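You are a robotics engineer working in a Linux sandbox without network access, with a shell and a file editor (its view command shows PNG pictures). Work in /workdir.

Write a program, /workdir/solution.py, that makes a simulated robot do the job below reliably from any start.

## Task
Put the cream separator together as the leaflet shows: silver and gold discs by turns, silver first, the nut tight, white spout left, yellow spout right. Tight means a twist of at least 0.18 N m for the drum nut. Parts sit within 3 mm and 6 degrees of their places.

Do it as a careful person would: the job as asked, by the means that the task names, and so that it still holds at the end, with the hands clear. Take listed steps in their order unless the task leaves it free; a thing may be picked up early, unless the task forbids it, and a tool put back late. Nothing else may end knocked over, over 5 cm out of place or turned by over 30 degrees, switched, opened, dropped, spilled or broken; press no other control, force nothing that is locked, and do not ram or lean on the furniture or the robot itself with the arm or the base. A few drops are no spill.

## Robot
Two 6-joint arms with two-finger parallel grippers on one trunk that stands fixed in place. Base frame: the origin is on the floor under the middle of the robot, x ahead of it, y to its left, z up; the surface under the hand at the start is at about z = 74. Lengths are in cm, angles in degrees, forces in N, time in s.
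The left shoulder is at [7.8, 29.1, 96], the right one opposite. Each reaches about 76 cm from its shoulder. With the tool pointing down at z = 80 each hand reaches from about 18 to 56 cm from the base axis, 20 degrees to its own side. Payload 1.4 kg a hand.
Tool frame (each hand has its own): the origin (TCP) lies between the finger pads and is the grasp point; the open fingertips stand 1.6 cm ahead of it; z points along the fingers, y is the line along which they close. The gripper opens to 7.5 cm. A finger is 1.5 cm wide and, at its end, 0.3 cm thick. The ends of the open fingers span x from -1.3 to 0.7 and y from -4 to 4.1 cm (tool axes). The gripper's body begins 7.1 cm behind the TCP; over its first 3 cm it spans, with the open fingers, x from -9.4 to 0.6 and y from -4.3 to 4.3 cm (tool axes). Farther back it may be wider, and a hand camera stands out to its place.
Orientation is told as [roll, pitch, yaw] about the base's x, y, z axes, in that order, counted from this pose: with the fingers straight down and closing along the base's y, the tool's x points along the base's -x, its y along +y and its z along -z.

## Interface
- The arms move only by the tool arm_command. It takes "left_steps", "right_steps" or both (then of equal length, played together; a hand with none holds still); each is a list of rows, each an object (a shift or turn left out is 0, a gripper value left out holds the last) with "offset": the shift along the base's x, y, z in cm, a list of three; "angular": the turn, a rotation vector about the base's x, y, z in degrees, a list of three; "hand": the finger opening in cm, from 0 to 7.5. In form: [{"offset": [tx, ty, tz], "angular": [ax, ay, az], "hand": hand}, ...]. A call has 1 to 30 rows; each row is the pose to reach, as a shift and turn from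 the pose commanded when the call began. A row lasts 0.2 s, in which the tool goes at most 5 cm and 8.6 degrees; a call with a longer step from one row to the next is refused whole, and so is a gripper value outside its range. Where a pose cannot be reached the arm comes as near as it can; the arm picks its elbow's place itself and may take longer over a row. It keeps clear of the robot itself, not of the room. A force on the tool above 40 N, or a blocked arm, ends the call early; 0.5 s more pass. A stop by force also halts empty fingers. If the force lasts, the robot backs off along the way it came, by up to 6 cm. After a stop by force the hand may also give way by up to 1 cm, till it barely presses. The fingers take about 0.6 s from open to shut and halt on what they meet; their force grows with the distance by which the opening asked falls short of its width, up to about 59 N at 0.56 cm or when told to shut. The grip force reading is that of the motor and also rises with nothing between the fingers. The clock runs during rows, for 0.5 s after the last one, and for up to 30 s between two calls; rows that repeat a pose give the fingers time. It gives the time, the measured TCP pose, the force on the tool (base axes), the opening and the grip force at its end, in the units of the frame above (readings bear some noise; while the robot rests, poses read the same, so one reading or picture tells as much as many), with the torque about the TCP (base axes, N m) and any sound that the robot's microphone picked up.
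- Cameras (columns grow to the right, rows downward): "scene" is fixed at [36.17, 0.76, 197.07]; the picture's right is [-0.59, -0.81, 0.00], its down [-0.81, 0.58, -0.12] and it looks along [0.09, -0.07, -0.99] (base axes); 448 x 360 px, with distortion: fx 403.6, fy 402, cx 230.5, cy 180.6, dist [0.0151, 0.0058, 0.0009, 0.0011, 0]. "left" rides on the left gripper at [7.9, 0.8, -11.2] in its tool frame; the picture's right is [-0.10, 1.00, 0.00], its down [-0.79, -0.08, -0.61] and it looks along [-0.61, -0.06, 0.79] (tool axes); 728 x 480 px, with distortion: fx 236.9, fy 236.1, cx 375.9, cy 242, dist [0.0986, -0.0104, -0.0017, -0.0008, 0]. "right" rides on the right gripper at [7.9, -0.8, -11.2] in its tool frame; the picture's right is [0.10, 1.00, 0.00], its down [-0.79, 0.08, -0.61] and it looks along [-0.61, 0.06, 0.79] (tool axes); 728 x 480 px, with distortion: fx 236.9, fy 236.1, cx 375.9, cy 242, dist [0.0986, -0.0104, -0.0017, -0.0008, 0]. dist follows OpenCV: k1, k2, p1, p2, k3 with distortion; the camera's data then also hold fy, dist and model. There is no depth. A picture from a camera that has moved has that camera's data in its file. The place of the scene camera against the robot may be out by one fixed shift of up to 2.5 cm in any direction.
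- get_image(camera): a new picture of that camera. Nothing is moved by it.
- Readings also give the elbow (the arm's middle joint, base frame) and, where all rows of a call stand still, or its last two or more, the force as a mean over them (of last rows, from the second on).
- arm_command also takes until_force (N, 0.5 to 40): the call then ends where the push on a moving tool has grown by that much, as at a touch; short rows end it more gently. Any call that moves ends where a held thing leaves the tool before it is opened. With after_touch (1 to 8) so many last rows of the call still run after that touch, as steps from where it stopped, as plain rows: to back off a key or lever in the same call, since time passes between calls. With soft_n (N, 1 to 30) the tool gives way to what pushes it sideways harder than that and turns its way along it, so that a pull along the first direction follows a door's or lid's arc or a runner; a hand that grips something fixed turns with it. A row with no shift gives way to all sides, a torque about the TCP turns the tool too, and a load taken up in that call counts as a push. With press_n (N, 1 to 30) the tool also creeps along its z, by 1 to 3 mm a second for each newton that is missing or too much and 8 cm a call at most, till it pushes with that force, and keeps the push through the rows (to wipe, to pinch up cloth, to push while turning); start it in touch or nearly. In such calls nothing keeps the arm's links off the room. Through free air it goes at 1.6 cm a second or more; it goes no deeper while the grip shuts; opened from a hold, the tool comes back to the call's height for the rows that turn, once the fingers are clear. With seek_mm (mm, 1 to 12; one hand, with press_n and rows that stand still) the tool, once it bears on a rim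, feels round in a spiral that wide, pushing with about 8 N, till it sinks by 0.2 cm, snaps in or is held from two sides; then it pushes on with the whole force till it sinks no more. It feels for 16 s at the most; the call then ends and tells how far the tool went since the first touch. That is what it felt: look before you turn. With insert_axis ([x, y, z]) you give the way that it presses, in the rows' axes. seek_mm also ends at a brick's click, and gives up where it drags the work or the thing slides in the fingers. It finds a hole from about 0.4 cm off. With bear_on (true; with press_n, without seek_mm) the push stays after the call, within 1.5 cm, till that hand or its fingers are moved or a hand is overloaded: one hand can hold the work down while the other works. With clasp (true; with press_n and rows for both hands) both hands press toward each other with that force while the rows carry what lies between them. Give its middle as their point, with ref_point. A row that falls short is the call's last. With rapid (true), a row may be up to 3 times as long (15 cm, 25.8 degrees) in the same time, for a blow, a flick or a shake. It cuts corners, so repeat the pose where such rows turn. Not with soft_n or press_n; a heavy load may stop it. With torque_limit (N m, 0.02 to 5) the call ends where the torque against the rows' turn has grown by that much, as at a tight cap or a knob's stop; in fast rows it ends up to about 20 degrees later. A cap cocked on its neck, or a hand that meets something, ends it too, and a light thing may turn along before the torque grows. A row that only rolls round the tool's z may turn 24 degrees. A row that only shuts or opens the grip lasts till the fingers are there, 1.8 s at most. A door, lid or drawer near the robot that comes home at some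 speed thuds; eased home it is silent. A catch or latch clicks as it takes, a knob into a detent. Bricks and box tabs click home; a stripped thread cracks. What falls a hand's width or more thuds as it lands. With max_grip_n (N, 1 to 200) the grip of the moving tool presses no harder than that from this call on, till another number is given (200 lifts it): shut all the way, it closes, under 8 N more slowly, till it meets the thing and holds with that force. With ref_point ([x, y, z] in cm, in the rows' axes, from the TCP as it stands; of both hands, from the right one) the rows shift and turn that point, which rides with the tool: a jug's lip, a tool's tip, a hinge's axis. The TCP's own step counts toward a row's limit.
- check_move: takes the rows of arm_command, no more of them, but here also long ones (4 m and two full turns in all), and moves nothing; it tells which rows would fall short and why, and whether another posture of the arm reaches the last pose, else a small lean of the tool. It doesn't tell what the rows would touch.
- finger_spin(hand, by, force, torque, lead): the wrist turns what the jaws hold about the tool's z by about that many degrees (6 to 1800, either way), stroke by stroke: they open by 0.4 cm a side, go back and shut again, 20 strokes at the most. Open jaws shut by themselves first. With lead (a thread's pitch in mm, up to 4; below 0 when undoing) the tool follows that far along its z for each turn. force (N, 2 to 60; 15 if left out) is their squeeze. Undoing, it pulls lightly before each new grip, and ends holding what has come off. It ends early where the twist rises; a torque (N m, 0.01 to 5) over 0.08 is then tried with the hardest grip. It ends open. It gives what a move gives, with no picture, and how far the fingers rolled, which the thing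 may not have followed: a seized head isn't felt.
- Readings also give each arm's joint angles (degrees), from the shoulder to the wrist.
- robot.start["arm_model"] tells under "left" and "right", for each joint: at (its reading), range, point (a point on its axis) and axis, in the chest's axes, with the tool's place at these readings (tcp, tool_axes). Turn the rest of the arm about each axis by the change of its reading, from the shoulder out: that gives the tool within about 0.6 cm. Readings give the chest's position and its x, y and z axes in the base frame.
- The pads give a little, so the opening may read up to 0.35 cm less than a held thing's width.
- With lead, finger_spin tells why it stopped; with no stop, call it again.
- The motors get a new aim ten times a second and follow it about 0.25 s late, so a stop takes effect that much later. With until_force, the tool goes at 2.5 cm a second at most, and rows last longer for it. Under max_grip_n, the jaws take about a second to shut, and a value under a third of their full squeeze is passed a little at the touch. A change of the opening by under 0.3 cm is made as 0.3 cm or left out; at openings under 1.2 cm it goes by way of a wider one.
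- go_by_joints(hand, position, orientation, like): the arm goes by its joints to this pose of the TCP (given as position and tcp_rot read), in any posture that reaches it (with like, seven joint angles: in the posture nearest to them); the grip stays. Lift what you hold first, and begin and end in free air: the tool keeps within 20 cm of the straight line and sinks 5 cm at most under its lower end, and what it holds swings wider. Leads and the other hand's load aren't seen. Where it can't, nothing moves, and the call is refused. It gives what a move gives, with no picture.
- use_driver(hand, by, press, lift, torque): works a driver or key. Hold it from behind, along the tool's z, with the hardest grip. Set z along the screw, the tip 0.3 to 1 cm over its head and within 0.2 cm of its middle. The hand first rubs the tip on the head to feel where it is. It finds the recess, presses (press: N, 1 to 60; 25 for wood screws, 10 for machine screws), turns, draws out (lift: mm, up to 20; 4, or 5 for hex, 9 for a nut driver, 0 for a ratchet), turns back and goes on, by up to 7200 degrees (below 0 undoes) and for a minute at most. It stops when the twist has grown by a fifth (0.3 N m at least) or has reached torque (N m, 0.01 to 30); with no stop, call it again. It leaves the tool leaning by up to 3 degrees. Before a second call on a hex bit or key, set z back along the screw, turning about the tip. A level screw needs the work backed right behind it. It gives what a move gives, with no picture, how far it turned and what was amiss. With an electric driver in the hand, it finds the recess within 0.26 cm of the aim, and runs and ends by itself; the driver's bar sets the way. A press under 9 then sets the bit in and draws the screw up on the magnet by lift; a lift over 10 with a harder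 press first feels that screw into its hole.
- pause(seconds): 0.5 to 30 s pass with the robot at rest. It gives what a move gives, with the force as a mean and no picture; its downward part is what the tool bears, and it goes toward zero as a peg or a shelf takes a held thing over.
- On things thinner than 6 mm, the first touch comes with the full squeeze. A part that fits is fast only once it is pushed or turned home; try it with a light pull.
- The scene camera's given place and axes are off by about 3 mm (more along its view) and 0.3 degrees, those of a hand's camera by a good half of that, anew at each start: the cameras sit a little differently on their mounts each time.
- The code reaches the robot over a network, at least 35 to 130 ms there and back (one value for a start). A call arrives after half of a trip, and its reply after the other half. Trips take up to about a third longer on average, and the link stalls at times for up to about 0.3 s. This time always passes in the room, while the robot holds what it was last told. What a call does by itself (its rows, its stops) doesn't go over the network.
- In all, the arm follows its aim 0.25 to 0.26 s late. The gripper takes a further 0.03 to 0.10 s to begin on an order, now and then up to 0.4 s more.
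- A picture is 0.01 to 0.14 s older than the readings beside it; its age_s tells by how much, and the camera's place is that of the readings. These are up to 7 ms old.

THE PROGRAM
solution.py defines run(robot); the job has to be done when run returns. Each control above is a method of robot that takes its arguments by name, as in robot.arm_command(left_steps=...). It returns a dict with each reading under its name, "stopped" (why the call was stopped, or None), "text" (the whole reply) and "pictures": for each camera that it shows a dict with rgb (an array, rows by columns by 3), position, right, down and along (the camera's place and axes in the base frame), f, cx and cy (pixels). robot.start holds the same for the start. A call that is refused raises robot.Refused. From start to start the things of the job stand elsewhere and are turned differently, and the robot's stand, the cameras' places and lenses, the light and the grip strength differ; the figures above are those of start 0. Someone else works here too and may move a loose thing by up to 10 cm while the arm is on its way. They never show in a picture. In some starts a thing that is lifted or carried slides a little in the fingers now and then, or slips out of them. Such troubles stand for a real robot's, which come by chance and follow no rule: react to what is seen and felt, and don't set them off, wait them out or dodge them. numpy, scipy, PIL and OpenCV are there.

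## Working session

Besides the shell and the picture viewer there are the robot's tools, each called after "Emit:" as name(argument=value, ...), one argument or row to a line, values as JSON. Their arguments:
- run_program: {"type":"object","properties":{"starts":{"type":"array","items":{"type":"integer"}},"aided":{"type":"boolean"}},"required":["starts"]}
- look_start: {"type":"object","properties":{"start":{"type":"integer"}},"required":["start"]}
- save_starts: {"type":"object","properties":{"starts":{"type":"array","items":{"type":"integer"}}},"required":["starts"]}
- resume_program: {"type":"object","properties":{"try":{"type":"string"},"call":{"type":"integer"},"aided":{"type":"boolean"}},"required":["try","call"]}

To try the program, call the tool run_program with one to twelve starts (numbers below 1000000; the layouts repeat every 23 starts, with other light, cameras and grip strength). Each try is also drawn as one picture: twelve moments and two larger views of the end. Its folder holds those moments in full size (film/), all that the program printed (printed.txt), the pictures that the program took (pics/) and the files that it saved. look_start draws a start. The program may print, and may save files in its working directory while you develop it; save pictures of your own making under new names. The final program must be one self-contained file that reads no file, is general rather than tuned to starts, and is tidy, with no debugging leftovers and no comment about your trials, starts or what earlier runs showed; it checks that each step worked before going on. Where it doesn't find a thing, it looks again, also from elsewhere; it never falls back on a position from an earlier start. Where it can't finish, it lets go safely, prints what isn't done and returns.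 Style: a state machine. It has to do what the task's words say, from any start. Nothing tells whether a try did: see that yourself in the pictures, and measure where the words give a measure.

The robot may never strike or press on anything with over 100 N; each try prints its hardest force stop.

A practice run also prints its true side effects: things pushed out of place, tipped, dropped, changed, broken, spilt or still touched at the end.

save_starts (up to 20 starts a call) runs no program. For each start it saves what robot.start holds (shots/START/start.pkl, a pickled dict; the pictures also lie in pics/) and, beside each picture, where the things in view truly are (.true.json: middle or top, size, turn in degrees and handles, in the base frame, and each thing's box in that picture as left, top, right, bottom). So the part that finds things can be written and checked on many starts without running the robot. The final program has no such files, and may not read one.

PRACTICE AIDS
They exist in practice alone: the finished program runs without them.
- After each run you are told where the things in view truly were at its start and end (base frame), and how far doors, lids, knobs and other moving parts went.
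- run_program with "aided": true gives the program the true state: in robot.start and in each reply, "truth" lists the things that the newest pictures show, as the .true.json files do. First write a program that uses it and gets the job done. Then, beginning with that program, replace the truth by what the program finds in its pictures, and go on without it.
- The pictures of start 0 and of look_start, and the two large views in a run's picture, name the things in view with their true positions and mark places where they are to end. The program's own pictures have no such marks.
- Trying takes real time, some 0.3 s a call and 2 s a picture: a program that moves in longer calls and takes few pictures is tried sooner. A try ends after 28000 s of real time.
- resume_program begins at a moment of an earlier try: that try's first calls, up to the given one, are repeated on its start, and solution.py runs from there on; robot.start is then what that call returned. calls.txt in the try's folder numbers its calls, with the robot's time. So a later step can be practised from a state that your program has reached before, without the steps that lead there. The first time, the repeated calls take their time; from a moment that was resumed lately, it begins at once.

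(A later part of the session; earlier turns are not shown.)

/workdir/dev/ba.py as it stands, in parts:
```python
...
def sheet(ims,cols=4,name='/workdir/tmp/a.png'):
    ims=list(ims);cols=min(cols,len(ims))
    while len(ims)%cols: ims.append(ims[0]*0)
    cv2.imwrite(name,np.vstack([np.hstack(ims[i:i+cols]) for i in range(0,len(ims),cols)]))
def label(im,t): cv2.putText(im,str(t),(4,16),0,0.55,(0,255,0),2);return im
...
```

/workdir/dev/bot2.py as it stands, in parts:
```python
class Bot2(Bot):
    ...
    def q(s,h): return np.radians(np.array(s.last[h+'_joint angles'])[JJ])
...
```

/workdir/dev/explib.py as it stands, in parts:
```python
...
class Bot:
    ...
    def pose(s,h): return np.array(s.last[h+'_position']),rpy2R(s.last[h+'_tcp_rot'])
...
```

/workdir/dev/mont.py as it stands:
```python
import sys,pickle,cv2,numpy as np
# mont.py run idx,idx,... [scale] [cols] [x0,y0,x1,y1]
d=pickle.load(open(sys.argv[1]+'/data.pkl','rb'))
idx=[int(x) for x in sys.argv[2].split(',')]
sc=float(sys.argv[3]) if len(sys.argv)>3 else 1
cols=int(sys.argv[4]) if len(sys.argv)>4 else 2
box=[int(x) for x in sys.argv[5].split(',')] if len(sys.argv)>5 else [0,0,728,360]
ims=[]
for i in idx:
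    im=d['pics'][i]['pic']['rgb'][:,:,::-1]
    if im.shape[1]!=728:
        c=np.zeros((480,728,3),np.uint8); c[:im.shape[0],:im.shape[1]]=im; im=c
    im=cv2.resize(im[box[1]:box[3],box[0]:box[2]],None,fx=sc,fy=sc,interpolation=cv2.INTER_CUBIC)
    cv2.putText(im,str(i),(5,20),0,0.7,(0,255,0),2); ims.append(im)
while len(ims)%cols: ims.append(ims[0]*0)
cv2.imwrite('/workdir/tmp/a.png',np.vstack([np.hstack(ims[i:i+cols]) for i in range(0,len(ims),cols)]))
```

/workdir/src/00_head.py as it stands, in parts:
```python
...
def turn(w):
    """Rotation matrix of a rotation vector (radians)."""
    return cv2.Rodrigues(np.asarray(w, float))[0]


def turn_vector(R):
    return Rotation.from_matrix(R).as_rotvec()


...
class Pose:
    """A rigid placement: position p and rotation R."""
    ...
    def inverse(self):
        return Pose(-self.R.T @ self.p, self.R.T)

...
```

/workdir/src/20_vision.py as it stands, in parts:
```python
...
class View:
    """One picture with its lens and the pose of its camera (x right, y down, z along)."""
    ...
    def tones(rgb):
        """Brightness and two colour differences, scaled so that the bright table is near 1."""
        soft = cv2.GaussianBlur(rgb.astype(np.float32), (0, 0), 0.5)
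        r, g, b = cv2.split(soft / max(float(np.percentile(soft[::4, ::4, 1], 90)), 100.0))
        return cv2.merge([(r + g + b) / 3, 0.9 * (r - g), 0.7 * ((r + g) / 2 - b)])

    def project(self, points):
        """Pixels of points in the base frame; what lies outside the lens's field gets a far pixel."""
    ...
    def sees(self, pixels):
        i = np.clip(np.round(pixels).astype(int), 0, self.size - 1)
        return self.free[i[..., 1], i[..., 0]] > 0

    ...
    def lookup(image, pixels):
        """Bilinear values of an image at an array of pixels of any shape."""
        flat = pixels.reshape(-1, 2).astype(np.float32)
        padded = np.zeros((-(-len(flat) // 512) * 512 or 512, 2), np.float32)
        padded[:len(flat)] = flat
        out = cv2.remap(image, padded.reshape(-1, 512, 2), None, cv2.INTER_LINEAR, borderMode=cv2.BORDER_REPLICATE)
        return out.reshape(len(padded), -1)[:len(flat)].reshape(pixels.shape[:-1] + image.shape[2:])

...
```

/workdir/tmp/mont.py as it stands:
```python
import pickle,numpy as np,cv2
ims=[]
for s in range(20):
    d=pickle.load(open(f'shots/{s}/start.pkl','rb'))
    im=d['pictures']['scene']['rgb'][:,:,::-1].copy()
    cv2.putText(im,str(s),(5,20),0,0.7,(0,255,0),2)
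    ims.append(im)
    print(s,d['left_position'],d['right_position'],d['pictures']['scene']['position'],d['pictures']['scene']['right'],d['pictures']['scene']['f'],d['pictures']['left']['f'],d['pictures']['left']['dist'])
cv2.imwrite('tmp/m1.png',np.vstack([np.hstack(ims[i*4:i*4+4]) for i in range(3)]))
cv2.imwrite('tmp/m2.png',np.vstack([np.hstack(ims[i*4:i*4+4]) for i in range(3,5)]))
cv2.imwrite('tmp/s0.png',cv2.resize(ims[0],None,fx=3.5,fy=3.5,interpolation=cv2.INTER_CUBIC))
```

```bash
cd /workdir; python3 -c "
import pickle
d=pickle.load(open('runs/008_start0/data.pkl','rb'))
for i,p in enumerate(d['pics']): print(i,p.get('cam'),p.get('tag'),[round(x,1) for x in p['pic']['position']],[round(x,2) for x in p['pic']['along']])
print(d['pics'][0].keys())
"; python3 dev/mont.py runs/008_start0 4,6,8,10,12,14 1 2
```

```text
0 right  [np.float64(40.2), np.float64(-21.7), np.float64(105.3)] [np.float64(0.13), np.float64(0.97), np.float64(0.21)]
1 left  [np.float64(32.0), np.float64(12.8), np.float64(106.1)] [np.float64(0.61), np.float64(-0.05), np.float64(-0.79)]
2 right  [np.float64(35.6), np.float64(-17.6), np.float64(100.4)] [np.float64(0.02), np.float64(0.98), np.float64(0.22)]
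3 left  [np.float64(32.1), np.float64(12.8), np.float64(106.1)] [np.float64(0.61), np.float64(-0.05), np.float64(-0.79)]
4 left  [np.float64(37.9), np.float64(30.8), np.float64(104.7)] [np.float64(0.88), np.float64(-0.05), np.float64(-0.47)]
5 left  [np.float64(43.9), np.float64(27.0), np.float64(98.2)] [np.float64(0.88), np.float64(0.25), np.float64(-0.41)]
6 left  [np.float64(44.8), np.float64(34.5), np.float64(98.4)] [np.float64(0.83), np.float64(-0.36), np.float64(-0.43)]
7 left  [np.float64(36.3), np.float64(32.5), np.float64(102.2)] [np.float64(0.68), np.float64(-0.02), np.float64(-0.73)]
8 left  [np.float64(34.0), np.float64(34.8), np.float64(99.2)] [np.float64(0.61), np.float64(0.03), np.float64(-0.79)]
9 left  [np.float64(39.2), np.float64(35.4), np.float64(94.9)] [np.float64(0.79), np.float64(0.05), np.float64(-0.61)]
10 left  [np.float64(40.9), np.float64(35.3), np.float64(90.5)] [np.float64(0.95), np.float64(0.06), np.float64(-0.32)]
11 left  [np.float64(47.3), np.float64(27.7), np.float64(90.5)] [np.float64(0.95), np.float64(-0.14), np.float64(-0.28)]
12 left  [np.float64(43.2), np.float64(27.6), np.float64(93.5)] [np.float64(0.52), np.float64(0.76), np.float64(-0.38)]
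13 left  [np.float64(42.3), np.float64(33.9), np.float64(97.5)] [np.float64(0.59), np.float64(-0.71), np.float64(-0.38)]
14 left  [np.float64(35.0), np.float64(31.3), np.float64(100.2)] [np.float64(0.5), np.float64(0.64), np.float64(-0.58)]
15 left  [np.float64(37.2), np.float64(35.4), np.float64(105.3)] [np.float64(0.36), np.float64(-0.58), np.float64(-0.73)]
16 left  [np.float64(29.5), np.float64(27.3), np.float64(110.3)] [np.float64(0.66), np.float64(-0.17), np.float64(-0.73)]
17 left  [np.float64(35.9), np.float64(38.0), np.float64(102.8)] [np.float64(0.87), np.float64(0.15), np.float64(-0.47)]
18 left  [np.float64(43.6), np.float64(19.5), np.float64(98.8)] [np.float64(0.89), np.float64(-0.34), np.float64(-0.31)]
19 left  [np.float64(45.6), np.float64(19.4), np.float64(93.6)] [np.float64(0.89), np.float64(-0.33), np.float64(-0.31)]
20 left  [np.float64(38.6), np.float64(18.5), np.float64(100.4)] [np.float64(0.72), np.float64(-0.34), np.float64(-0.6)]
21 left  [np.float64(33.4), np.float64(21.8), np.float64(96.6)] [np.float64(0.85), np.float64(-0.35), np.float64(-0.4)]
22 left  [np.float64(30.5), np.float64(31.0), np.float64(99.6)] [np.float64(0.74), np.float64(-0.05), np.float64(-0.67)]
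23 left  [np.float64(28.3), np.float64(35.0), np.float64(93.9)] [np.float64(0.73), np.float64(0.08), np.float64(-0.67)]
24 left  [np.float64(26.5), np.float64(34.6), np.float64(89.7)] [np.float64(0.91), np.float64(0.11), np.float64(-0.4)]
25 left  [np.float64(24.7), np.float64(26.9), np.float64(95.6)] [np.float64(0.71), np.float64(-0.22), np.float64(-0.67)]
26 left  [np.float64(23.8), np.float64(27.3), np.float64(91.7)] [np.float64(0.89), np.float64(-0.24), np.float64(-0.39)]
27 left  [np.float64(34.8), np.float64(16.2), np.float64(104.8)] [np.float64(0.76), np.float64(-0.47), np.float64(-0.45)]
28 left  [np.float64(43.9), np.float64(7.7), np.float64(97.6)] [np.float64(0.8), np.float64(-0.56), np.float64(-0.22)]
29 left  [np.float64(39.3), np.float64(8.2), np.float64(93.5)] [np.float64(0.76), np.float64(-0.6), np.float64(-0.23)]
30 left  [np.float64(35.6), np.float64(12.0), np.float64(106.4)] [np.float64(0.71), np.float64(-0.54), np.float64(-0.46)]
31 left  [np.float64(28.2), np.float64(11.9), np.float64(107.4)] [np.float64(0.52), np.float64(-0.54), np.float64(-0.67)]
32 left  [np.float64(25.2), np.float64(34.1), np.float64(109.5)] [np.float64(0.73), np.float64(0.07), np.float64(-0.68)]
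33 right  [np.float64(36.2), np.float64(-37.9), np.float64(104.9)] [np.float64(0.87), np.float64(-0.14), np.float64(-0.47)]
34 right  [np.float64(44.2), np.float64(-38.3), np.float64(98.5)] [np.float64(0.86), np.float64(0.27), np.float64(-0.44)]
35 right  [np.float64(44.4), np.float64(-30.8), np.float64(98.1)] [np.float64(0.85), np.float64(-0.34), np.float64(-0.41)]
36 right  [np.float64(36.2), np.float64(-32.3), np.float64(102.2)] [np.float64(0.68), np.float64(0.02), np.float64(-0.73)]
37 right  [np.float64(40.0), np.float64(-30.8), np.float64(96.7)] [np.float64(0.88), np.float64(0.06), np.float64(-0.47)]
38 right  [np.float64(38.5), np.float64(-30.7), np.float64(93.4)] [np.float64(0.97), np.float64(0.06), np.float64(-0.23)]
39 right  [np.float64(50.8), np.float64(-31.5), np.float64(91.2)] [np.float64(0.99), np.float64(0.04), np.float64(-0.17)]
40 right  [np.float64(52.4), np.float64(-31.6), np.float64(88.6)] [np.float64(0.99), np.float64(0.04), np.float64(-0.14)]
41 right  [np.float64(42.8), np.float64(-40.1), np.float64(97.6)] [np.float64(0.56), np.float64(0.74), np.float64(-0.39)]
42 right  [np.float64(42.9), np.float64(-34.8), np.float64(99.8)] [np.float64(0.54), np.float64(-0.75), np.float64(-0.38)]
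43 right  [np.float64(33.5), np.float64(-47.6), np.float64(101.7)] [np.float64(0.66), np.float64(-0.35), np.float64(-0.66)]
44 right  [np.float64(27.1), np.float64(-43.9), np.float64(95.7)] [np.float64(0.8), np.float64(-0.45), np.float64(-0.39)]
45 right  [np.float64(34.5), np.float64(-37.2), np.float64(100.6)] [np.float64(0.57), np.float64(0.56), np.float64(-0.6)]
46 right  [np.float64(35.2), np.float64(-22.2), np.float64(105.1)] [np.float64(0.52), np.float64(-0.47), np.float64(-0.71)]
47 right  [np.float64(32.5), np.float64(-28.6), np.float64(99.0)] [np.float64(0.78), np.float64(0.12), np.float64(-0.61)]
48 right  [np.float64(25.6), np.float64(-28.3), np.float64(91.7)] [np.float64(0.9), np.float64(0.17), np.float64(-0.39)]
49 right  [np.float64(29.7), np.float64(-35.0), np.float64(102.7)] [np.float64(0.79), np.float64(-0.08), np.float64(-0.6)]
50 right  [np.float64(25.2), np.float64(-35.6), np.float64(96.7)] [np.float64(0.93), np.float64(-0.18), np.float64(-0.31)]
51 right  [np.float64(40.0), np.float64(-47.1), np.float64(100.8)] [np.float64(0.88), np.float64(-0.37), np.float64(-0.29)]
52 right  [np.float64(41.8), np.float64(-48.0), np.float64(96.7)] [np.float64(0.88), np.float64(-0.36), np.float64(-0.31)]
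53 right  [np.float64(37.3), np.float64(-45.0), np.float64(92.2)] [np.float64(0.92), np.float64(-0.36), np.float64(-0.14)]
54 right  [np.float64(38.4), np.float64(-22.2), np.float64(105.9)] [np.float64(0.88), np.float64(0.31), np.float64(-0.37)]
55 right  [np.float64(42.7), np.float64(-15.8), np.float64(99.7)] [np.float64(0.83), np.float64(0.41), np.float64(-0.38)]
56 right  [np.float64(38.2), np.float64(-16.4), np.float64(95.1)] [np.float64(0.86), np.float64(0.46), np.float64(-0.22)]
57 right  [np.float64(33.4), np.float64(-19.1), np.float64(90.6)] [np.float64(0.84), np.float64(0.44), np.float64(-0.31)]
58 right  [np.float64(35.6), np.float64(-12.2), np.float64(106.8)] [np.float64(0.71), np.float64(0.54), np.float64(-0.45)]
59 right  [np.float64(28.4), np.float64(-12.0), np.float64(107.5)] [np.float64(0.52), np.float64(0.54), np.float64(-0.67)]
60 right  [np.float64(38.6), np.float64(-17.4), np.float64(104.1)] [np.float64(0.83), np.float64(0.41), np.float64(-0.39)]
dict_keys(['cam', 'tag', 'pic', 'truth', 'read'])
```

View /workdir/tmp/a.png

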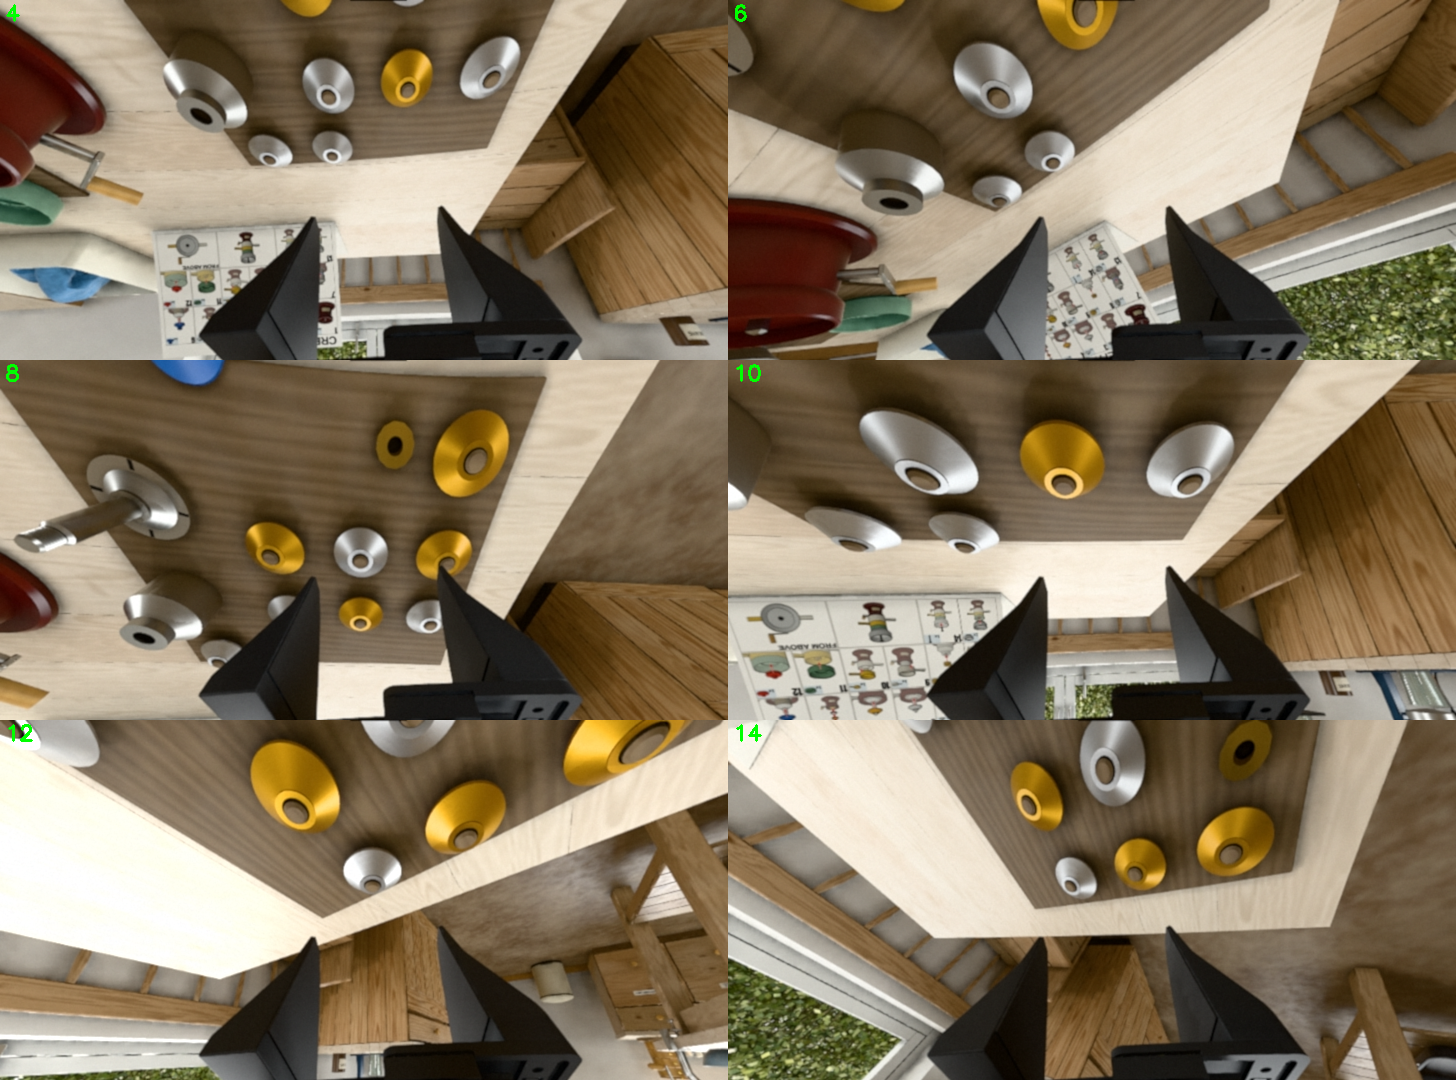

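```bash
cd /workdir; python3 dev/mont.py runs/008_start0 33,36,39,43,48,51,54,56 1 2; python3 -c "
import pickle,numpy as np
np.set_printoptions(suppress=True,linewidth=200,precision=2)
s=pickle.load(open('shots/0/start.pkl','rb'))
print(s['arm_model']['left']); print([k for k in s])
print({k:v for k,v in s['pictures']['left'].items() if k!='rgb'})
"; cat tmp/t7.py | head -60
```

```text
{'at': [27.6, 10.38, 0.0, 84.32, 84.79, 90.56, 27.15], 'range': [[-148.0, 173.0], [-88.0, 118.0], [0.0, 0.0], [2.0, 175.0], [-88.0, 88.0], [2.0, 178.0], [-118.0, 118.0]], 'point': [[6.0, 30.0, -4.09], [7.77, 29.07, 0.0], [7.77, 29.07, 0.0], [11.99, 26.87, 25.97], [34.06, 15.33, 29.94], [37.62, 13.47, 22.58], [34.17, 15.31, 19.01]], 'axis': [[0.0, 0.0, -1.0], [0.4633, 0.8862, 0.0], [0.0, 0.0, 0.0], [0.4633, 0.8862, 0.0], [0.4633, 0.8862, 0.0], [0.8862, -0.4633, 0.0089], [-0.0125, -0.0046, 0.9999]], 'slides': [False, False, False, False, False, False, False], 'tcp': [29.93, 15.41, 5.86], 'tool_axes': [[-0.9999, 0.0079, -0.0124], [0.0078, 1.0, 0.0047], [0.0125, 0.0046, -0.9999]]}
['stopped', 'text', 'time', 'left_position', 'left_tcp_rot', 'left_ft_force', 'left_torque', 'left_grip_width', 'left_gripper_force', 'left_joint angles', 'left_elbow', 'right_position', 'right_tcp_rot', 'right_ft_force', 'right_torque', 'right_grip_width', 'right_gripper_force', 'right_joint angles', 'right_elbow', 'chest position', 'chest axes', 'pictures', 'arm_model']
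{'position': array([ 21.98,  16.25, 112.89]), 'right': array([0.11, 0.99, 0.01]), 'down': array([ 0.78, -0.09,  0.62]), 'along': array([ 0.62, -0.06, -0.78]), 'f': 236.9, 'cx': 375.9, 'cy': 242.0, 'fy': 236.1, 'dist': array([ 0.1 , -0.01, -0.  , -0.  ,  0.  ]), 'model': 'radial', 'age_s': 0.051}
exec(open('dev/ba.py').read())
sets,PR0=pickle.load(open('tmp/ba1.pkl','rb'))
for V,O in sets:
    for v in V: v.tone=View.tones(v.rgb)
PR=dict(PR0)
for k in('stand','white','yellow','chamber','bowl','float'): PR[k]=PROFILES[k]
TI={k:ties(v) for k,v in PR.items()}
bundle(sets,PR,[1.5,1,.8],{},False,TI)
rows=[]
for ks in(('stand','white','yellow','chamber'),('bowl','float','plug','foot','hood','disc','neck','nut')):
  ims=[]
  for k in ks:
    it=[(v,O[j][1]) for V,O in sets for v in V for j,m,c in v.sc if O[j][0]==k and m>.3 and c>60][:30]
    im,pk=evidence(it,Shape(PR[k]),55 if len(ks)==4 else 50);ims.append(im);print(k,len(it),pk)
  rows.append(padcat(ims))
W=max(r.shape[1] for r in rows);cv2.imwrite('tmp/a.png',np.vstack([np.pad(r,((0,0),(0,W-r.shape[1]),(0,0))) for r in rows]))
```

View /workdir/tmp/a.png

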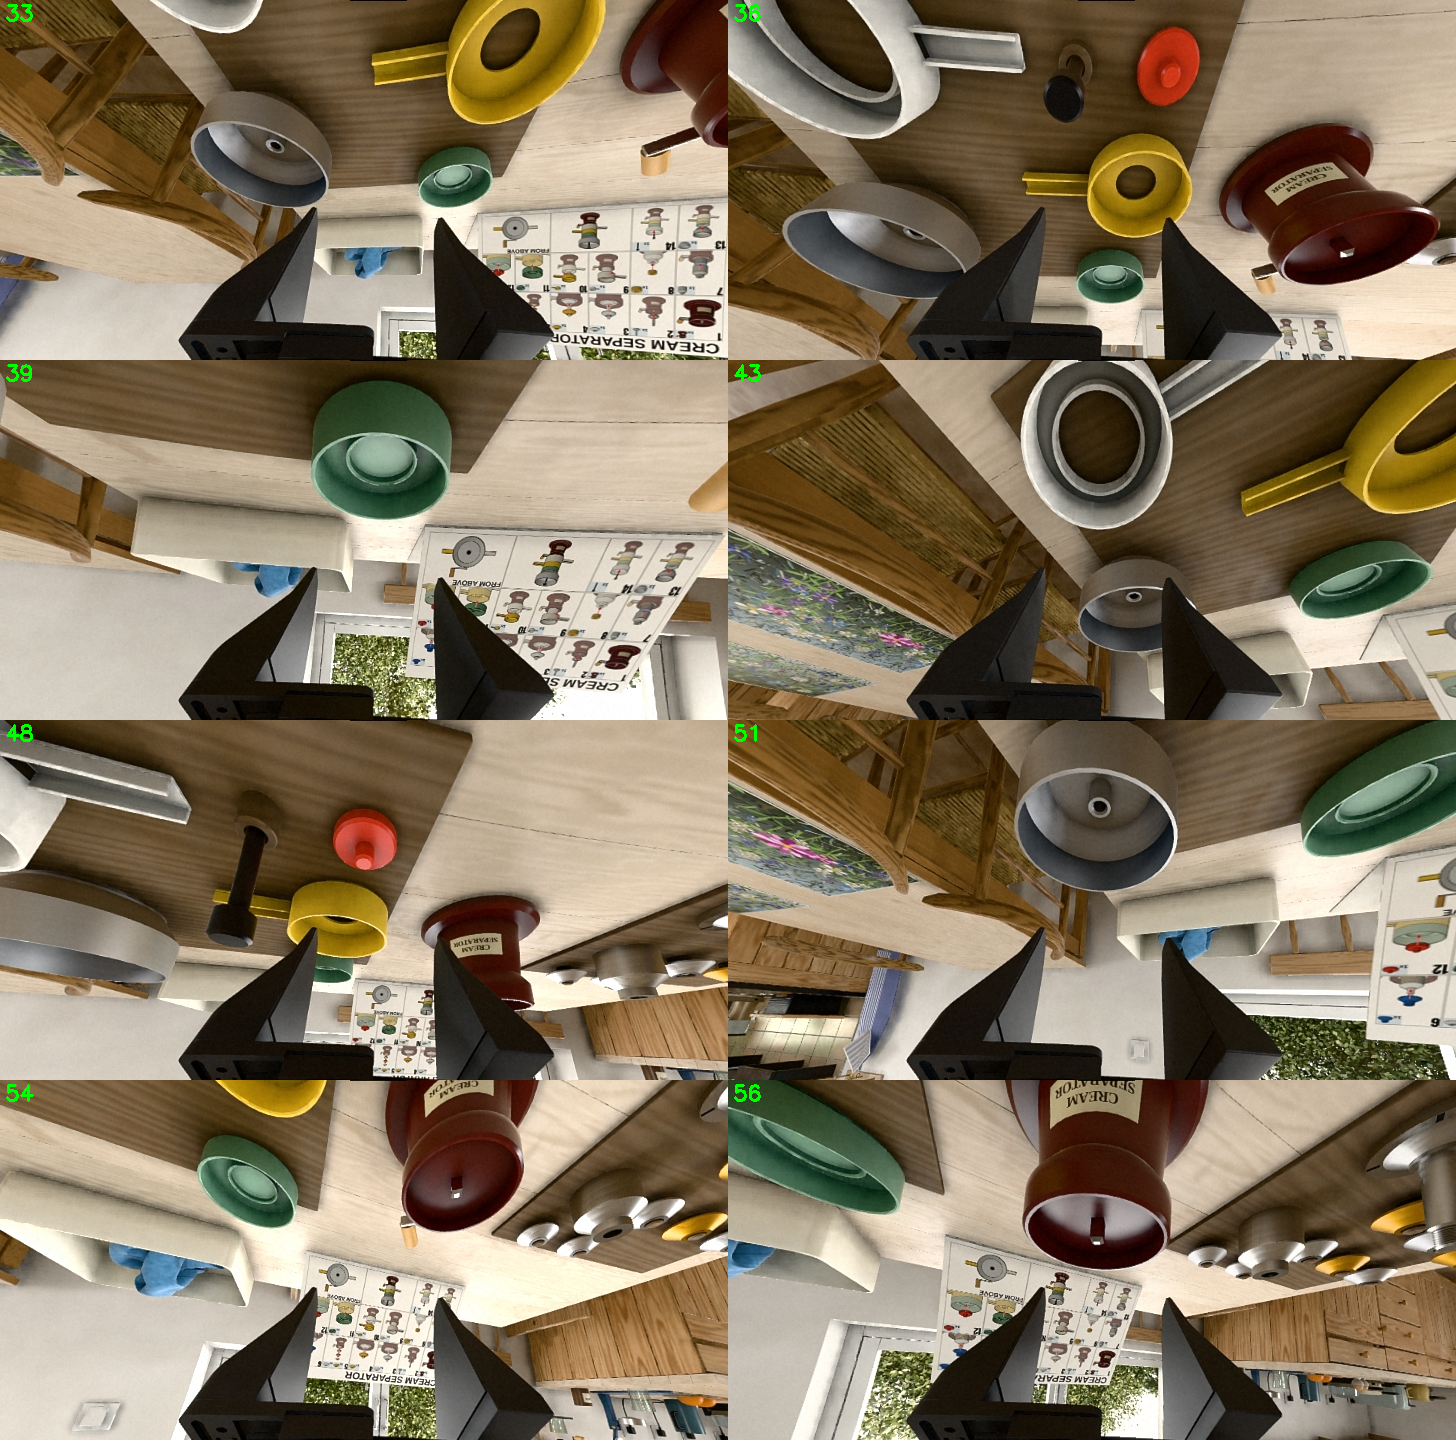

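```bash
cd /workdir; cat > tmp/t8.py <<'E'
exec(open('dev/ba.py').read())
sets,PR0=pickle.load(open('tmp/ba1.pkl','rb'))
for V,O in sets:
    for v in V: v.tone=View.tones(v.rgb)
    print([(o[0],o[1].p.round(1).tolist(),round(o[1].yaw)) for o in O if o[0] not in('disc',)])
def plane(v,P,o,a,b,ra,rb,px=22):
    A=np.arange(ra[0],ra[1],1/px);B=np.arange(rb[1],rb[0],-1/px);A,B=np.meshgrid(A,B)
    X=P(np.array(o)+A[...,None]*np.array(a)+B[...,None]*np.array(b))
    im=cv2.remap(v.rgb[:,:,::-1].copy(),v.project(X).astype(np.float32),None,cv2.INTER_CUBIC);im=(255*(im/255.)**.7).astype(np.uint8)
    for i in range(int(np.ceil(ra[0])),int(ra[1])+1):
        for j in range(int(np.ceil(rb[0])),int(rb[1])+1): cv2.circle(im,(int((i-ra[0])*px),int((rb[1]-j)*px)),2 if i%5==0 and j%5==0 else 1,(0,255,0),-1)
    return im
if __name__=='__main__':
  ims=[]
  for si,(V,O) in enumerate(sets):
    P=[o for o in O if o[0]=='stand'][0][1]
    c=[]
    for i,v in enumerate(V):
        e=P.inverse()(v.pose.p)
        if v.sees(v.project(P(np.array([[0,7,7],[0,13,7],[0,10,10.]])))).all() and e[1]>-8 and hasattr(v,'sc') and len(v.sc)>1: c.append((np.linalg.norm(e-[0,9,7]),i,e))
    for d,i,e in sorted(c)[:4]:
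        print(si,i,e)
        ims.append(label(plane(V[i],P,[0,0,0],[0,1,0],[0,0,1],(0,17),(0,14),26),f'{si}:{i}'))
  sheet(ims,4)
E
python3 tmp/t8.py
```

```text
[('stand', [53.1, -9.1, 74.0], -55), ('foot', [42.2, 14.6, 74.8], -104), ('hood', [53.1, 13.4, 74.8], 119), ('white', [39.6, -52.7, 74.8], -90), ('yellow', [51.7, -28.2, 74.8], -90), ('chamber', [70.2, -30.7, 74.8], -22), ('nut', [36.0, 36.2, 74.8], 0), ('float', [40.7, -26.7, 74.8], 0), ('plug', [40.5, -34.8, 74.8], 0), ('bowl', [59.0, -57.2, 74.8], 0)]
[('stand', [55.0, -7.8, 74.0], -66), ('foot', [39.2, 10.4, 74.8], -76), ('neck', [36.5, 25.7, 74.8], -48), ('hood', [51.6, 15.7, 74.8], -53), ('white', [42.8, -51.7, 74.8], 22), ('yellow', [51.7, -27.8, 74.8], -89), ('chamber', [69.9, -32.1, 74.8], -130), ('nut', [37.0, 33.8, 74.8], 0), ('float', [38.9, -25.1, 74.8], 0), ('plug', [40.6, -34.5, 74.8], 0), ('bowl', [67.2, -55.6, 74.8], 0)]
[('stand', [55.5, -8.8, 74.0], -84), ('foot', [34.2, 19.2, 74.8], 72), ('neck', [38.5, 29.7, 74.8], -98), ('hood', [52.0, 12.4, 74.8], -51), ('white', [37.9, -53.6, 74.8], -93), ('yellow', [51.0, -29.6, 74.8], -93), ('chamber', [68.4, -28.9, 74.8], 151), ('nut', [37.7, 39.0, 74.8], 0), ('float', [35.7, -25.1, 74.8], 0), ('plug', [39.8, -35.8, 74.8], 0), ('bowl', [63.8, -57.6, 74.8], 0)]
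0 15 [-27.66   9.69  19.58]
0 14 [-28.96   8.01  24.57]
0 2 [-40.7   17.94  24.25]
0 3 [-43.51   9.69  28.04]
1 15 [-28.94   2.03  20.12]
1 2 [-43.57   7.49  24.35]
1 3 [-44.71  -1.11  28.09]
1 18 [-45.7   -7.34  25.53]
2 15 [-28.78  -7.26  20.05]
2 2 [-44.19  -6.49  24.61]
```

View /workdir/tmp/a.png

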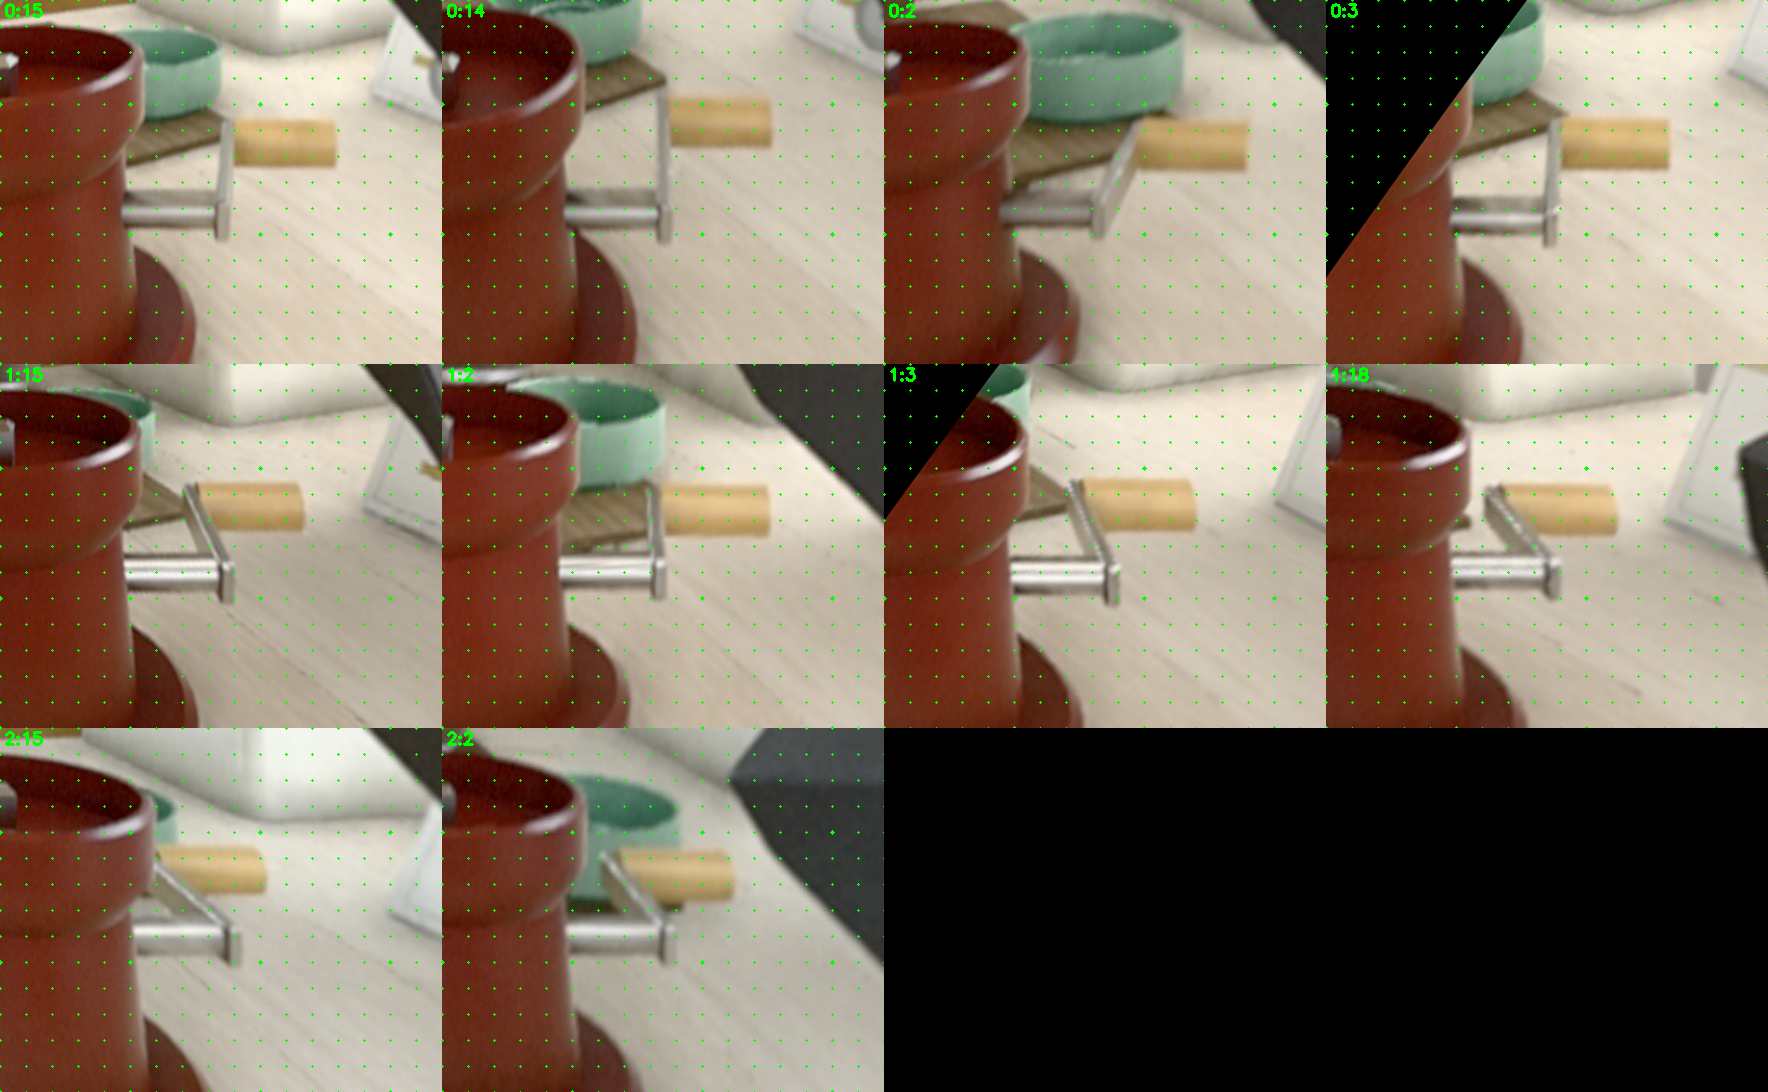

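```bash
cd /workdir; cat > tmp/t9.py <<'E'
exec(open('tmp/t8.py').read().split("if __name__")[0].replace("print(","(lambda *a:0)("))
ims=[]
for si,(V,O) in enumerate(sets):
    P=[o for o in O if o[0]=='stand'][0][1]
    c=[]
    for i,v in enumerate(V):
        e=P.inverse()(v.pose.p)
        if v.sees(v.project(P(np.array([[3,-4,2],[-3,-4,2],[0,-5,7.]])))).all() and e[1]<-8 and hasattr(v,'sc') and len(v.sc)>1: c.append((np.linalg.norm(e-[0,-20,12]),i,e))
    for d,i,e in sorted(c)[:2]:
        A,B=np.meshgrid(np.arange(-70,70,.4),np.arange(10,0,-1/30));r=5.35-(B-1.5)*.1
        X=P(np.dstack([r*np.sin(np.radians(A)),-r*np.cos(np.radians(A)),B]));v=V[i]
        im=cv2.remap(v.rgb[:,:,::-1].copy(),v.project(X).astype(np.float32),None,cv2.INTER_CUBIC)
        for a in range(-60,70,10):
            for b in range(1,10): cv2.circle(im,(int((a+70)/.4),int((10-b)*30)),2 if a==0 and b==5 else 1,(0,255,0),-1)
        ims.append(label(im,f'{si}:{i}'))
r1=np.hstack(ims[:5]);rows=[r1]
for k,sg in(('white',-1),('yellow',1)):
  ims=[];im2=[]
  for si,(V,O) in enumerate(sets):
    P=[o for o in O if o[0]==k][0][1];c=[]
    for i,v in enumerate(V):
        e=P.inverse()(v.pose.p)*[sg,sg,1]
        if v.sees(v.project(P(np.array([[6,0,1],[13,0,1]])*[sg,1,1]))).all() and hasattr(v,'sc') and len(v.sc)>1: c.append((np.linalg.norm(e-[10,0,10]),i,e))
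    for d,i,e in sorted(c)[:2]:
        print(k,si,i,e)
        ims.append(label(plane(V[i],P,[0,0,2],[sg,0,0],[0,sg,0],(4,15),(-3,3),32),f'{si}:{i}'))
        im2.append(label(plane(V[i],P,[0,sg*np.sign(e[1])*1.2,0],[sg,0,0],[0,0,1],(4,15),(-1,5),32),f'{si}:{i}'))
  rows+=[np.hstack(ims[:5]),np.hstack(im2[:5])]
W=max(r.shape[1] for r in rows);cv2.imwrite('tmp/a.png',np.vstack([np.pad(r,((0,0),(0,W-r.shape[1]),(0,0))) for r in rows]))
E
python3 tmp/t9.py
```

```text
white 0 32 [20.68  4.31 26.88]
white 0 46 [17.28 15.28 21.71]
white 1 40 [ 11.25 -13.64  20.75]
white 1 42 [ -4.41 -30.73  30.65]
white 2 40 [10.33 11.63 21.22]
white 2 39 [ 6.55  4.51 27.89]
yellow 0 33 [  2.51 -12.65  21.44]
yellow 0 32 [  3.87 -16.34  26.9 ]
yellow 1 34 [  2.12 -13.23  18.66]
yellow 1 33 [  2.15 -11.76  21.85]
yellow 2 31 [ 1.26 -6.54 23.14]
yellow 2 33 [  1.77 -10.74  21.99]
```

View /workdir/tmp/a.png

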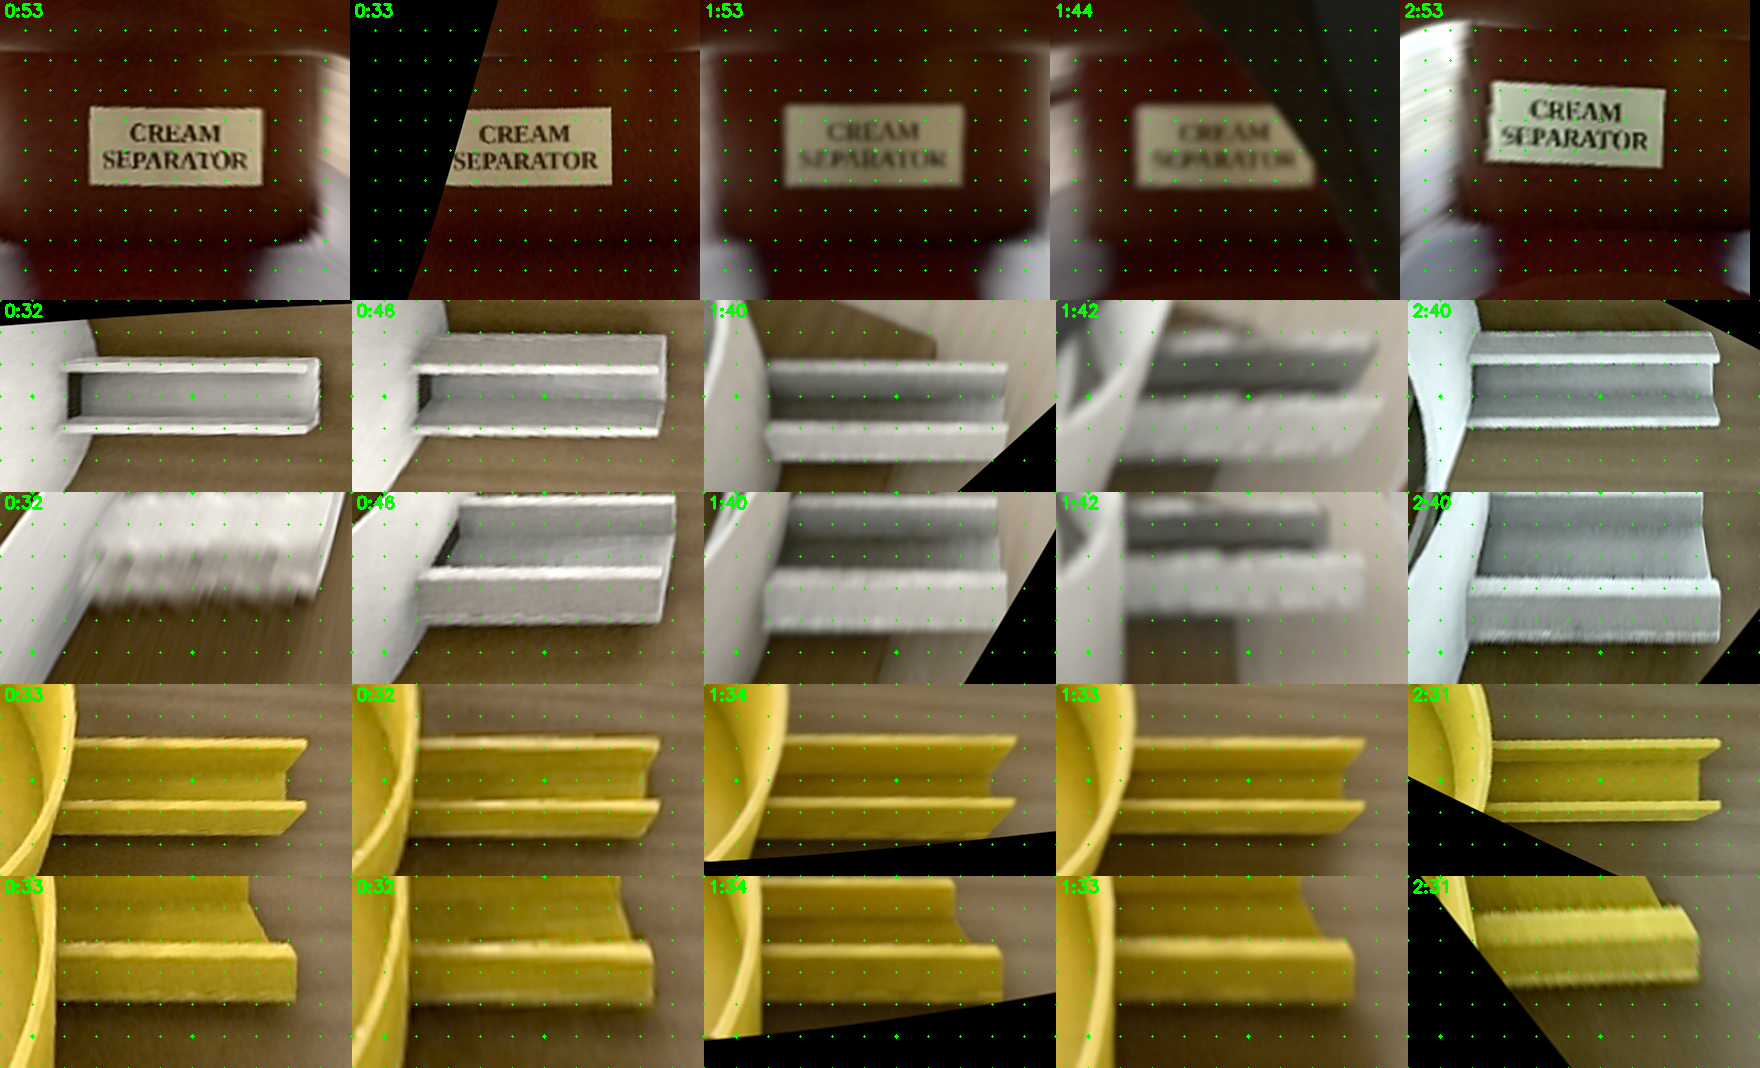

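```bash
cd /workdir; cat > tmp/t10.py <<'E'
exec(open('dev/ba.py').read())
np.set_printoptions(precision=3)
for h in('left','right'):
  D=[];M=[]
  ref=None
  for s in range(40):
    st=pickle.load(open(f'shots/{s}/start.pkl','rb'));v=View(st['pictures'][h])
    T=Pose(st[h+'_position'],Rotation.from_euler('xyz',st[h+'_tcp_rot'],degrees=True).as_matrix()@TOOL_DOWN)
    m=T.inverse()*v.pose;M.append(np.r_[m.p,np.degrees(turn_vector(m.R@(M0.R if s else m.R).T))]); 
    if s==0: M0=m
    pr=v.project(T(np.array([[.7,-3.75,1.6],[.7,3.75,1.6]])))
    g=cv2.GaussianBlur(v.rgb.astype(np.float32).mean(2),(0,0),.6)
    tips=[]
    for u in pr:
        x,y=int(u[0]),int(u[1]);w=g[y-12:y+30,x-14:x+14];dark=np.percentile(g[y+25:y+40,x-14:x+14],15);bg=np.median(w[:6])
        if bg<dark+50: tips+= [np.nan]*2;continue
        big=cv2.resize(w,None,fx=8,fy=8,interpolation=cv2.INTER_LINEAR)<(dark+bg)/2
        n,l=cv2.connectedComponents(big.astype(np.uint8));lab=np.bincount(l[-1][l[-1]>0]).argmax() if (l[-1]>0).any() else 1
        ys,xs=np.nonzero(l==lab);k=ys<ys.min()+24
        tips+=[xs[k].mean()/8-.44+x-14,ys[k].mean()/8-.44+y-12]
    D.append(np.r_[pr.ravel(),tips])
  D=np.array(D);M=np.array(M);print(h,'mount mean',M.mean(0),'sd',M.std(0));print((turn(np.radians(M.mean(0)[3:]))@M0.R).T)
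  for j in range(4):
    a,b=D[:,j],D[:,4+j];k=np.isfinite(b);k&=abs(b-np.nanmedian(b))<7
    print(j,k.sum(),'pred',a[k].mean().round(1),a[k].std().round(2),'seen',b[k].mean().round(1),b[k].std().round(2),'diff sd',(a-b)[k].std().round(2))
E
python3 tmp/t10.py
cat > tmp/t11.py <<'E'
exec(open('dev/ba.py').read())
sets,PR=pickle.load(open('tmp/ba1.pkl','rb'))
S={}
def feat(rgb,v):
    x=rgb.astype(float)+4;ref=max(np.percentile(v.rgb[::4,::4,1],90),100)
    return np.c_[np.log(x[:,0]/x[:,1]),np.log(x[:,2]/x[:,1]),np.log(x.mean(1)/ref)]
for si,(V,O) in enumerate(sets):
  for v in V:
    soft=cv2.GaussianBlur(v.rgb,(0,0),1)
    for j,m,c in getattr(v,'sc',[]):
        if m<.3 or c<50: continue
        k=O[j][0];pr=np.array(PR[k])[:,:2];L=np.linalg.norm(np.diff(pr,axis=0),axis=1)*(pr[1:,0]+pr[:-1,0])
        i=np.random.choice(len(L),60,p=L/L.sum());u=np.random.rand(60,1);q=pr[i]*(1-u)+pr[i+1]*u;a=np.random.rand(60)*6.28
        px=v.project(O[j][1](np.c_[q[:,0]*np.cos(a),q[:,0]*np.sin(a),q[:,1]]));px=px[v.sees(px)]
        if k=='disc': k=O[j][2]['name'].split()[0]
        S.setdefault((k,si,v.hand),[]).append(feat(v.lookup(soft,px),v))
        if k in('nut','float'):
            px=v.project(O[j][1](np.c_[3.3*np.cos(a),3.3*np.sin(a),0*a]));px=px[v.sees(px)];S.setdefault(('tray',si,v.hand),[]).append(feat(v.lookup(soft,px),v))
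        if k=='stand':
            px=v.project(O[j][1](np.c_[9*np.cos(a),9*np.sin(a),0*a]));px=px[v.sees(px)];S.setdefault(('table',si,v.hand),[]).append(feat(v.lookup(soft,px),v))
for k in sorted(set(a[0] for a in S)):
    A=np.vstack([np.vstack(S[a]) for a in S if a[0]==k]);print('%8s'%k,*[np.percentile(A[:,i],[15,50,85]) for i in range(3)],'| medians',*[np.median(np.vstack(S[a]),0)[:2] for a in S if a[0]==k][:4])
E
python3 tmp/t11.py
```

```text
left mount mean [  7.895   0.773 -11.097  -0.053   0.038  -0.024] sd [0.066 0.083 0.024 0.054 0.046 0.057]
[[-0.098  0.995  0.   ]
 [-0.787 -0.077 -0.612]
 [-0.609 -0.06   0.791]]
0 20 pred 314.6 1.16 seen 310.9 2.32 diff sd 2.54
1 19 pred 213.5 1.12 seen 215.6 2.82 diff sd 3.01
2 10 pred 437.9 1.24 seen 440.0 2.27 diff sd 2.85
3 11 pred 202.9 0.97 seen 204.7 1.89 diff sd 2.12
right mount mean [  7.903  -0.772 -11.225  -0.045   0.082  -0.075] sd [0.066 0.063 0.018 0.061 0.049 0.059]
[[ 0.097  0.995 -0.   ]
 [-0.787  0.077 -0.612]
 [-0.609  0.06   0.791]]
0 20 pred 315.2 1.09 seen 308.4 3.26 diff sd 3.48
1 15 pred 201.6 1.0 seen 204.3 1.77 diff sd 2.5
2 35 pred 437.0 1.12 seen 439.1 2.27 diff sd 2.6
3 37 pred 212.5 0.96 seen 215.7 2.2 diff sd 2.6
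    bowl [-0.07  0.02  0.15] [-0.28 -0.14  0.01] [-1.38 -0.89 -0.62] | medians [ 0.11 -0.16] [-0.03 -0.11]
 chamber [-0.65 -0.33 -0.16] [-0.56 -0.28 -0.1 ] [-1.51 -1.03 -0.31] | medians [-0.34 -0.31] [-0.27 -0.32] [-0.45 -0.23]
   float [0.78 1.13 1.36] [-1.2  -0.6  -0.16] [-1.1  -0.76 -0.44] | medians [ 1.22 -0.67] [ 1.09 -0.56] [ 1.09 -0.57]
    foot [0.01 0.07 0.15] [-0.31 -0.16 -0.05] [-1.26 -0.77 -0.3 ] | medians [ 0.09 -0.16] [ 0.09 -0.16] [ 0.05 -0.14]
    gold [0.2  0.28 0.34] [-2.35 -1.26 -0.52] [-0.99 -0.66 -0.27] | medians [ 0.3  -1.43] [ 0.29 -1.17] [ 0.26 -1.13]
    hood [0.   0.04 0.24] [-0.54 -0.08 -0.01] [-1.51 -0.62 -0.02] | medians [ 0.05 -0.1 ] [ 0.06 -0.09] [ 0.01 -0.06]
    neck [-1.33 -0.92 -0.41] [0.42 0.54 0.6 ] [-1.07 -0.72 -0.45] | medians [-0.82  0.53] [-0.99  0.57]
     nut [0.15 0.24 0.4 ] [-2.04 -0.93 -0.45] [-1.56 -0.77 -0.1 ] | medians [ 0.25 -1.19] [ 0.21 -0.71] [ 0.23 -0.96]
    plug [-0.1   0.13  0.2 ] [-0.7  -0.51 -0.15] [-2.93 -2.53 -1.55] | medians [ 0.13 -0.51]
  silver [-0.01  0.02  0.07] [-0.11 -0.03  0.  ] [-0.74 -0.35 -0.  ] | medians [ 0.02 -0.04] [ 0.03 -0.03] [-0.01 -0.02]
   stand [0.21 0.86 1.39] [-0.94 -0.48 -0.09] [-2.17 -1.72 -0.84] | medians [ 1.05 -0.6 ] [ 0.77 -0.41] [ 1.1  -0.66] [ 0.77 -0.41]
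   table [-0.02  0.09  0.81] [-0.65 -0.13 -0.08] [-1.68 -0.32 -0.12] | medians [ 0.1  -0.16] [ 0.11 -0.14] [ 0.1  -0.16] [ 0.08 -0.13]
    tray [0.15 0.2  0.33] [-0.58 -0.35 -0.22] [-1.25 -0.93 -0.69] | medians [ 0.2  -0.33] [ 0.32 -0.59] [ 0.16 -0.25] [ 0.3  -0.47]
   white [-0.11  0.01  0.04] [-0.11 -0.06 -0.01] [-0.78 -0.17  0.12] | medians [ 0.02 -0.06] [ 0.01 -0.07] [-0.11 -0.01]
  yellow [0.11 0.21 0.28] [-2.69 -1.96 -1.02] [-1.05 -0.71 -0.36] | medians [ 0.24 -1.96] [ 0.24 -2.13] [ 0.12 -1.83]
```

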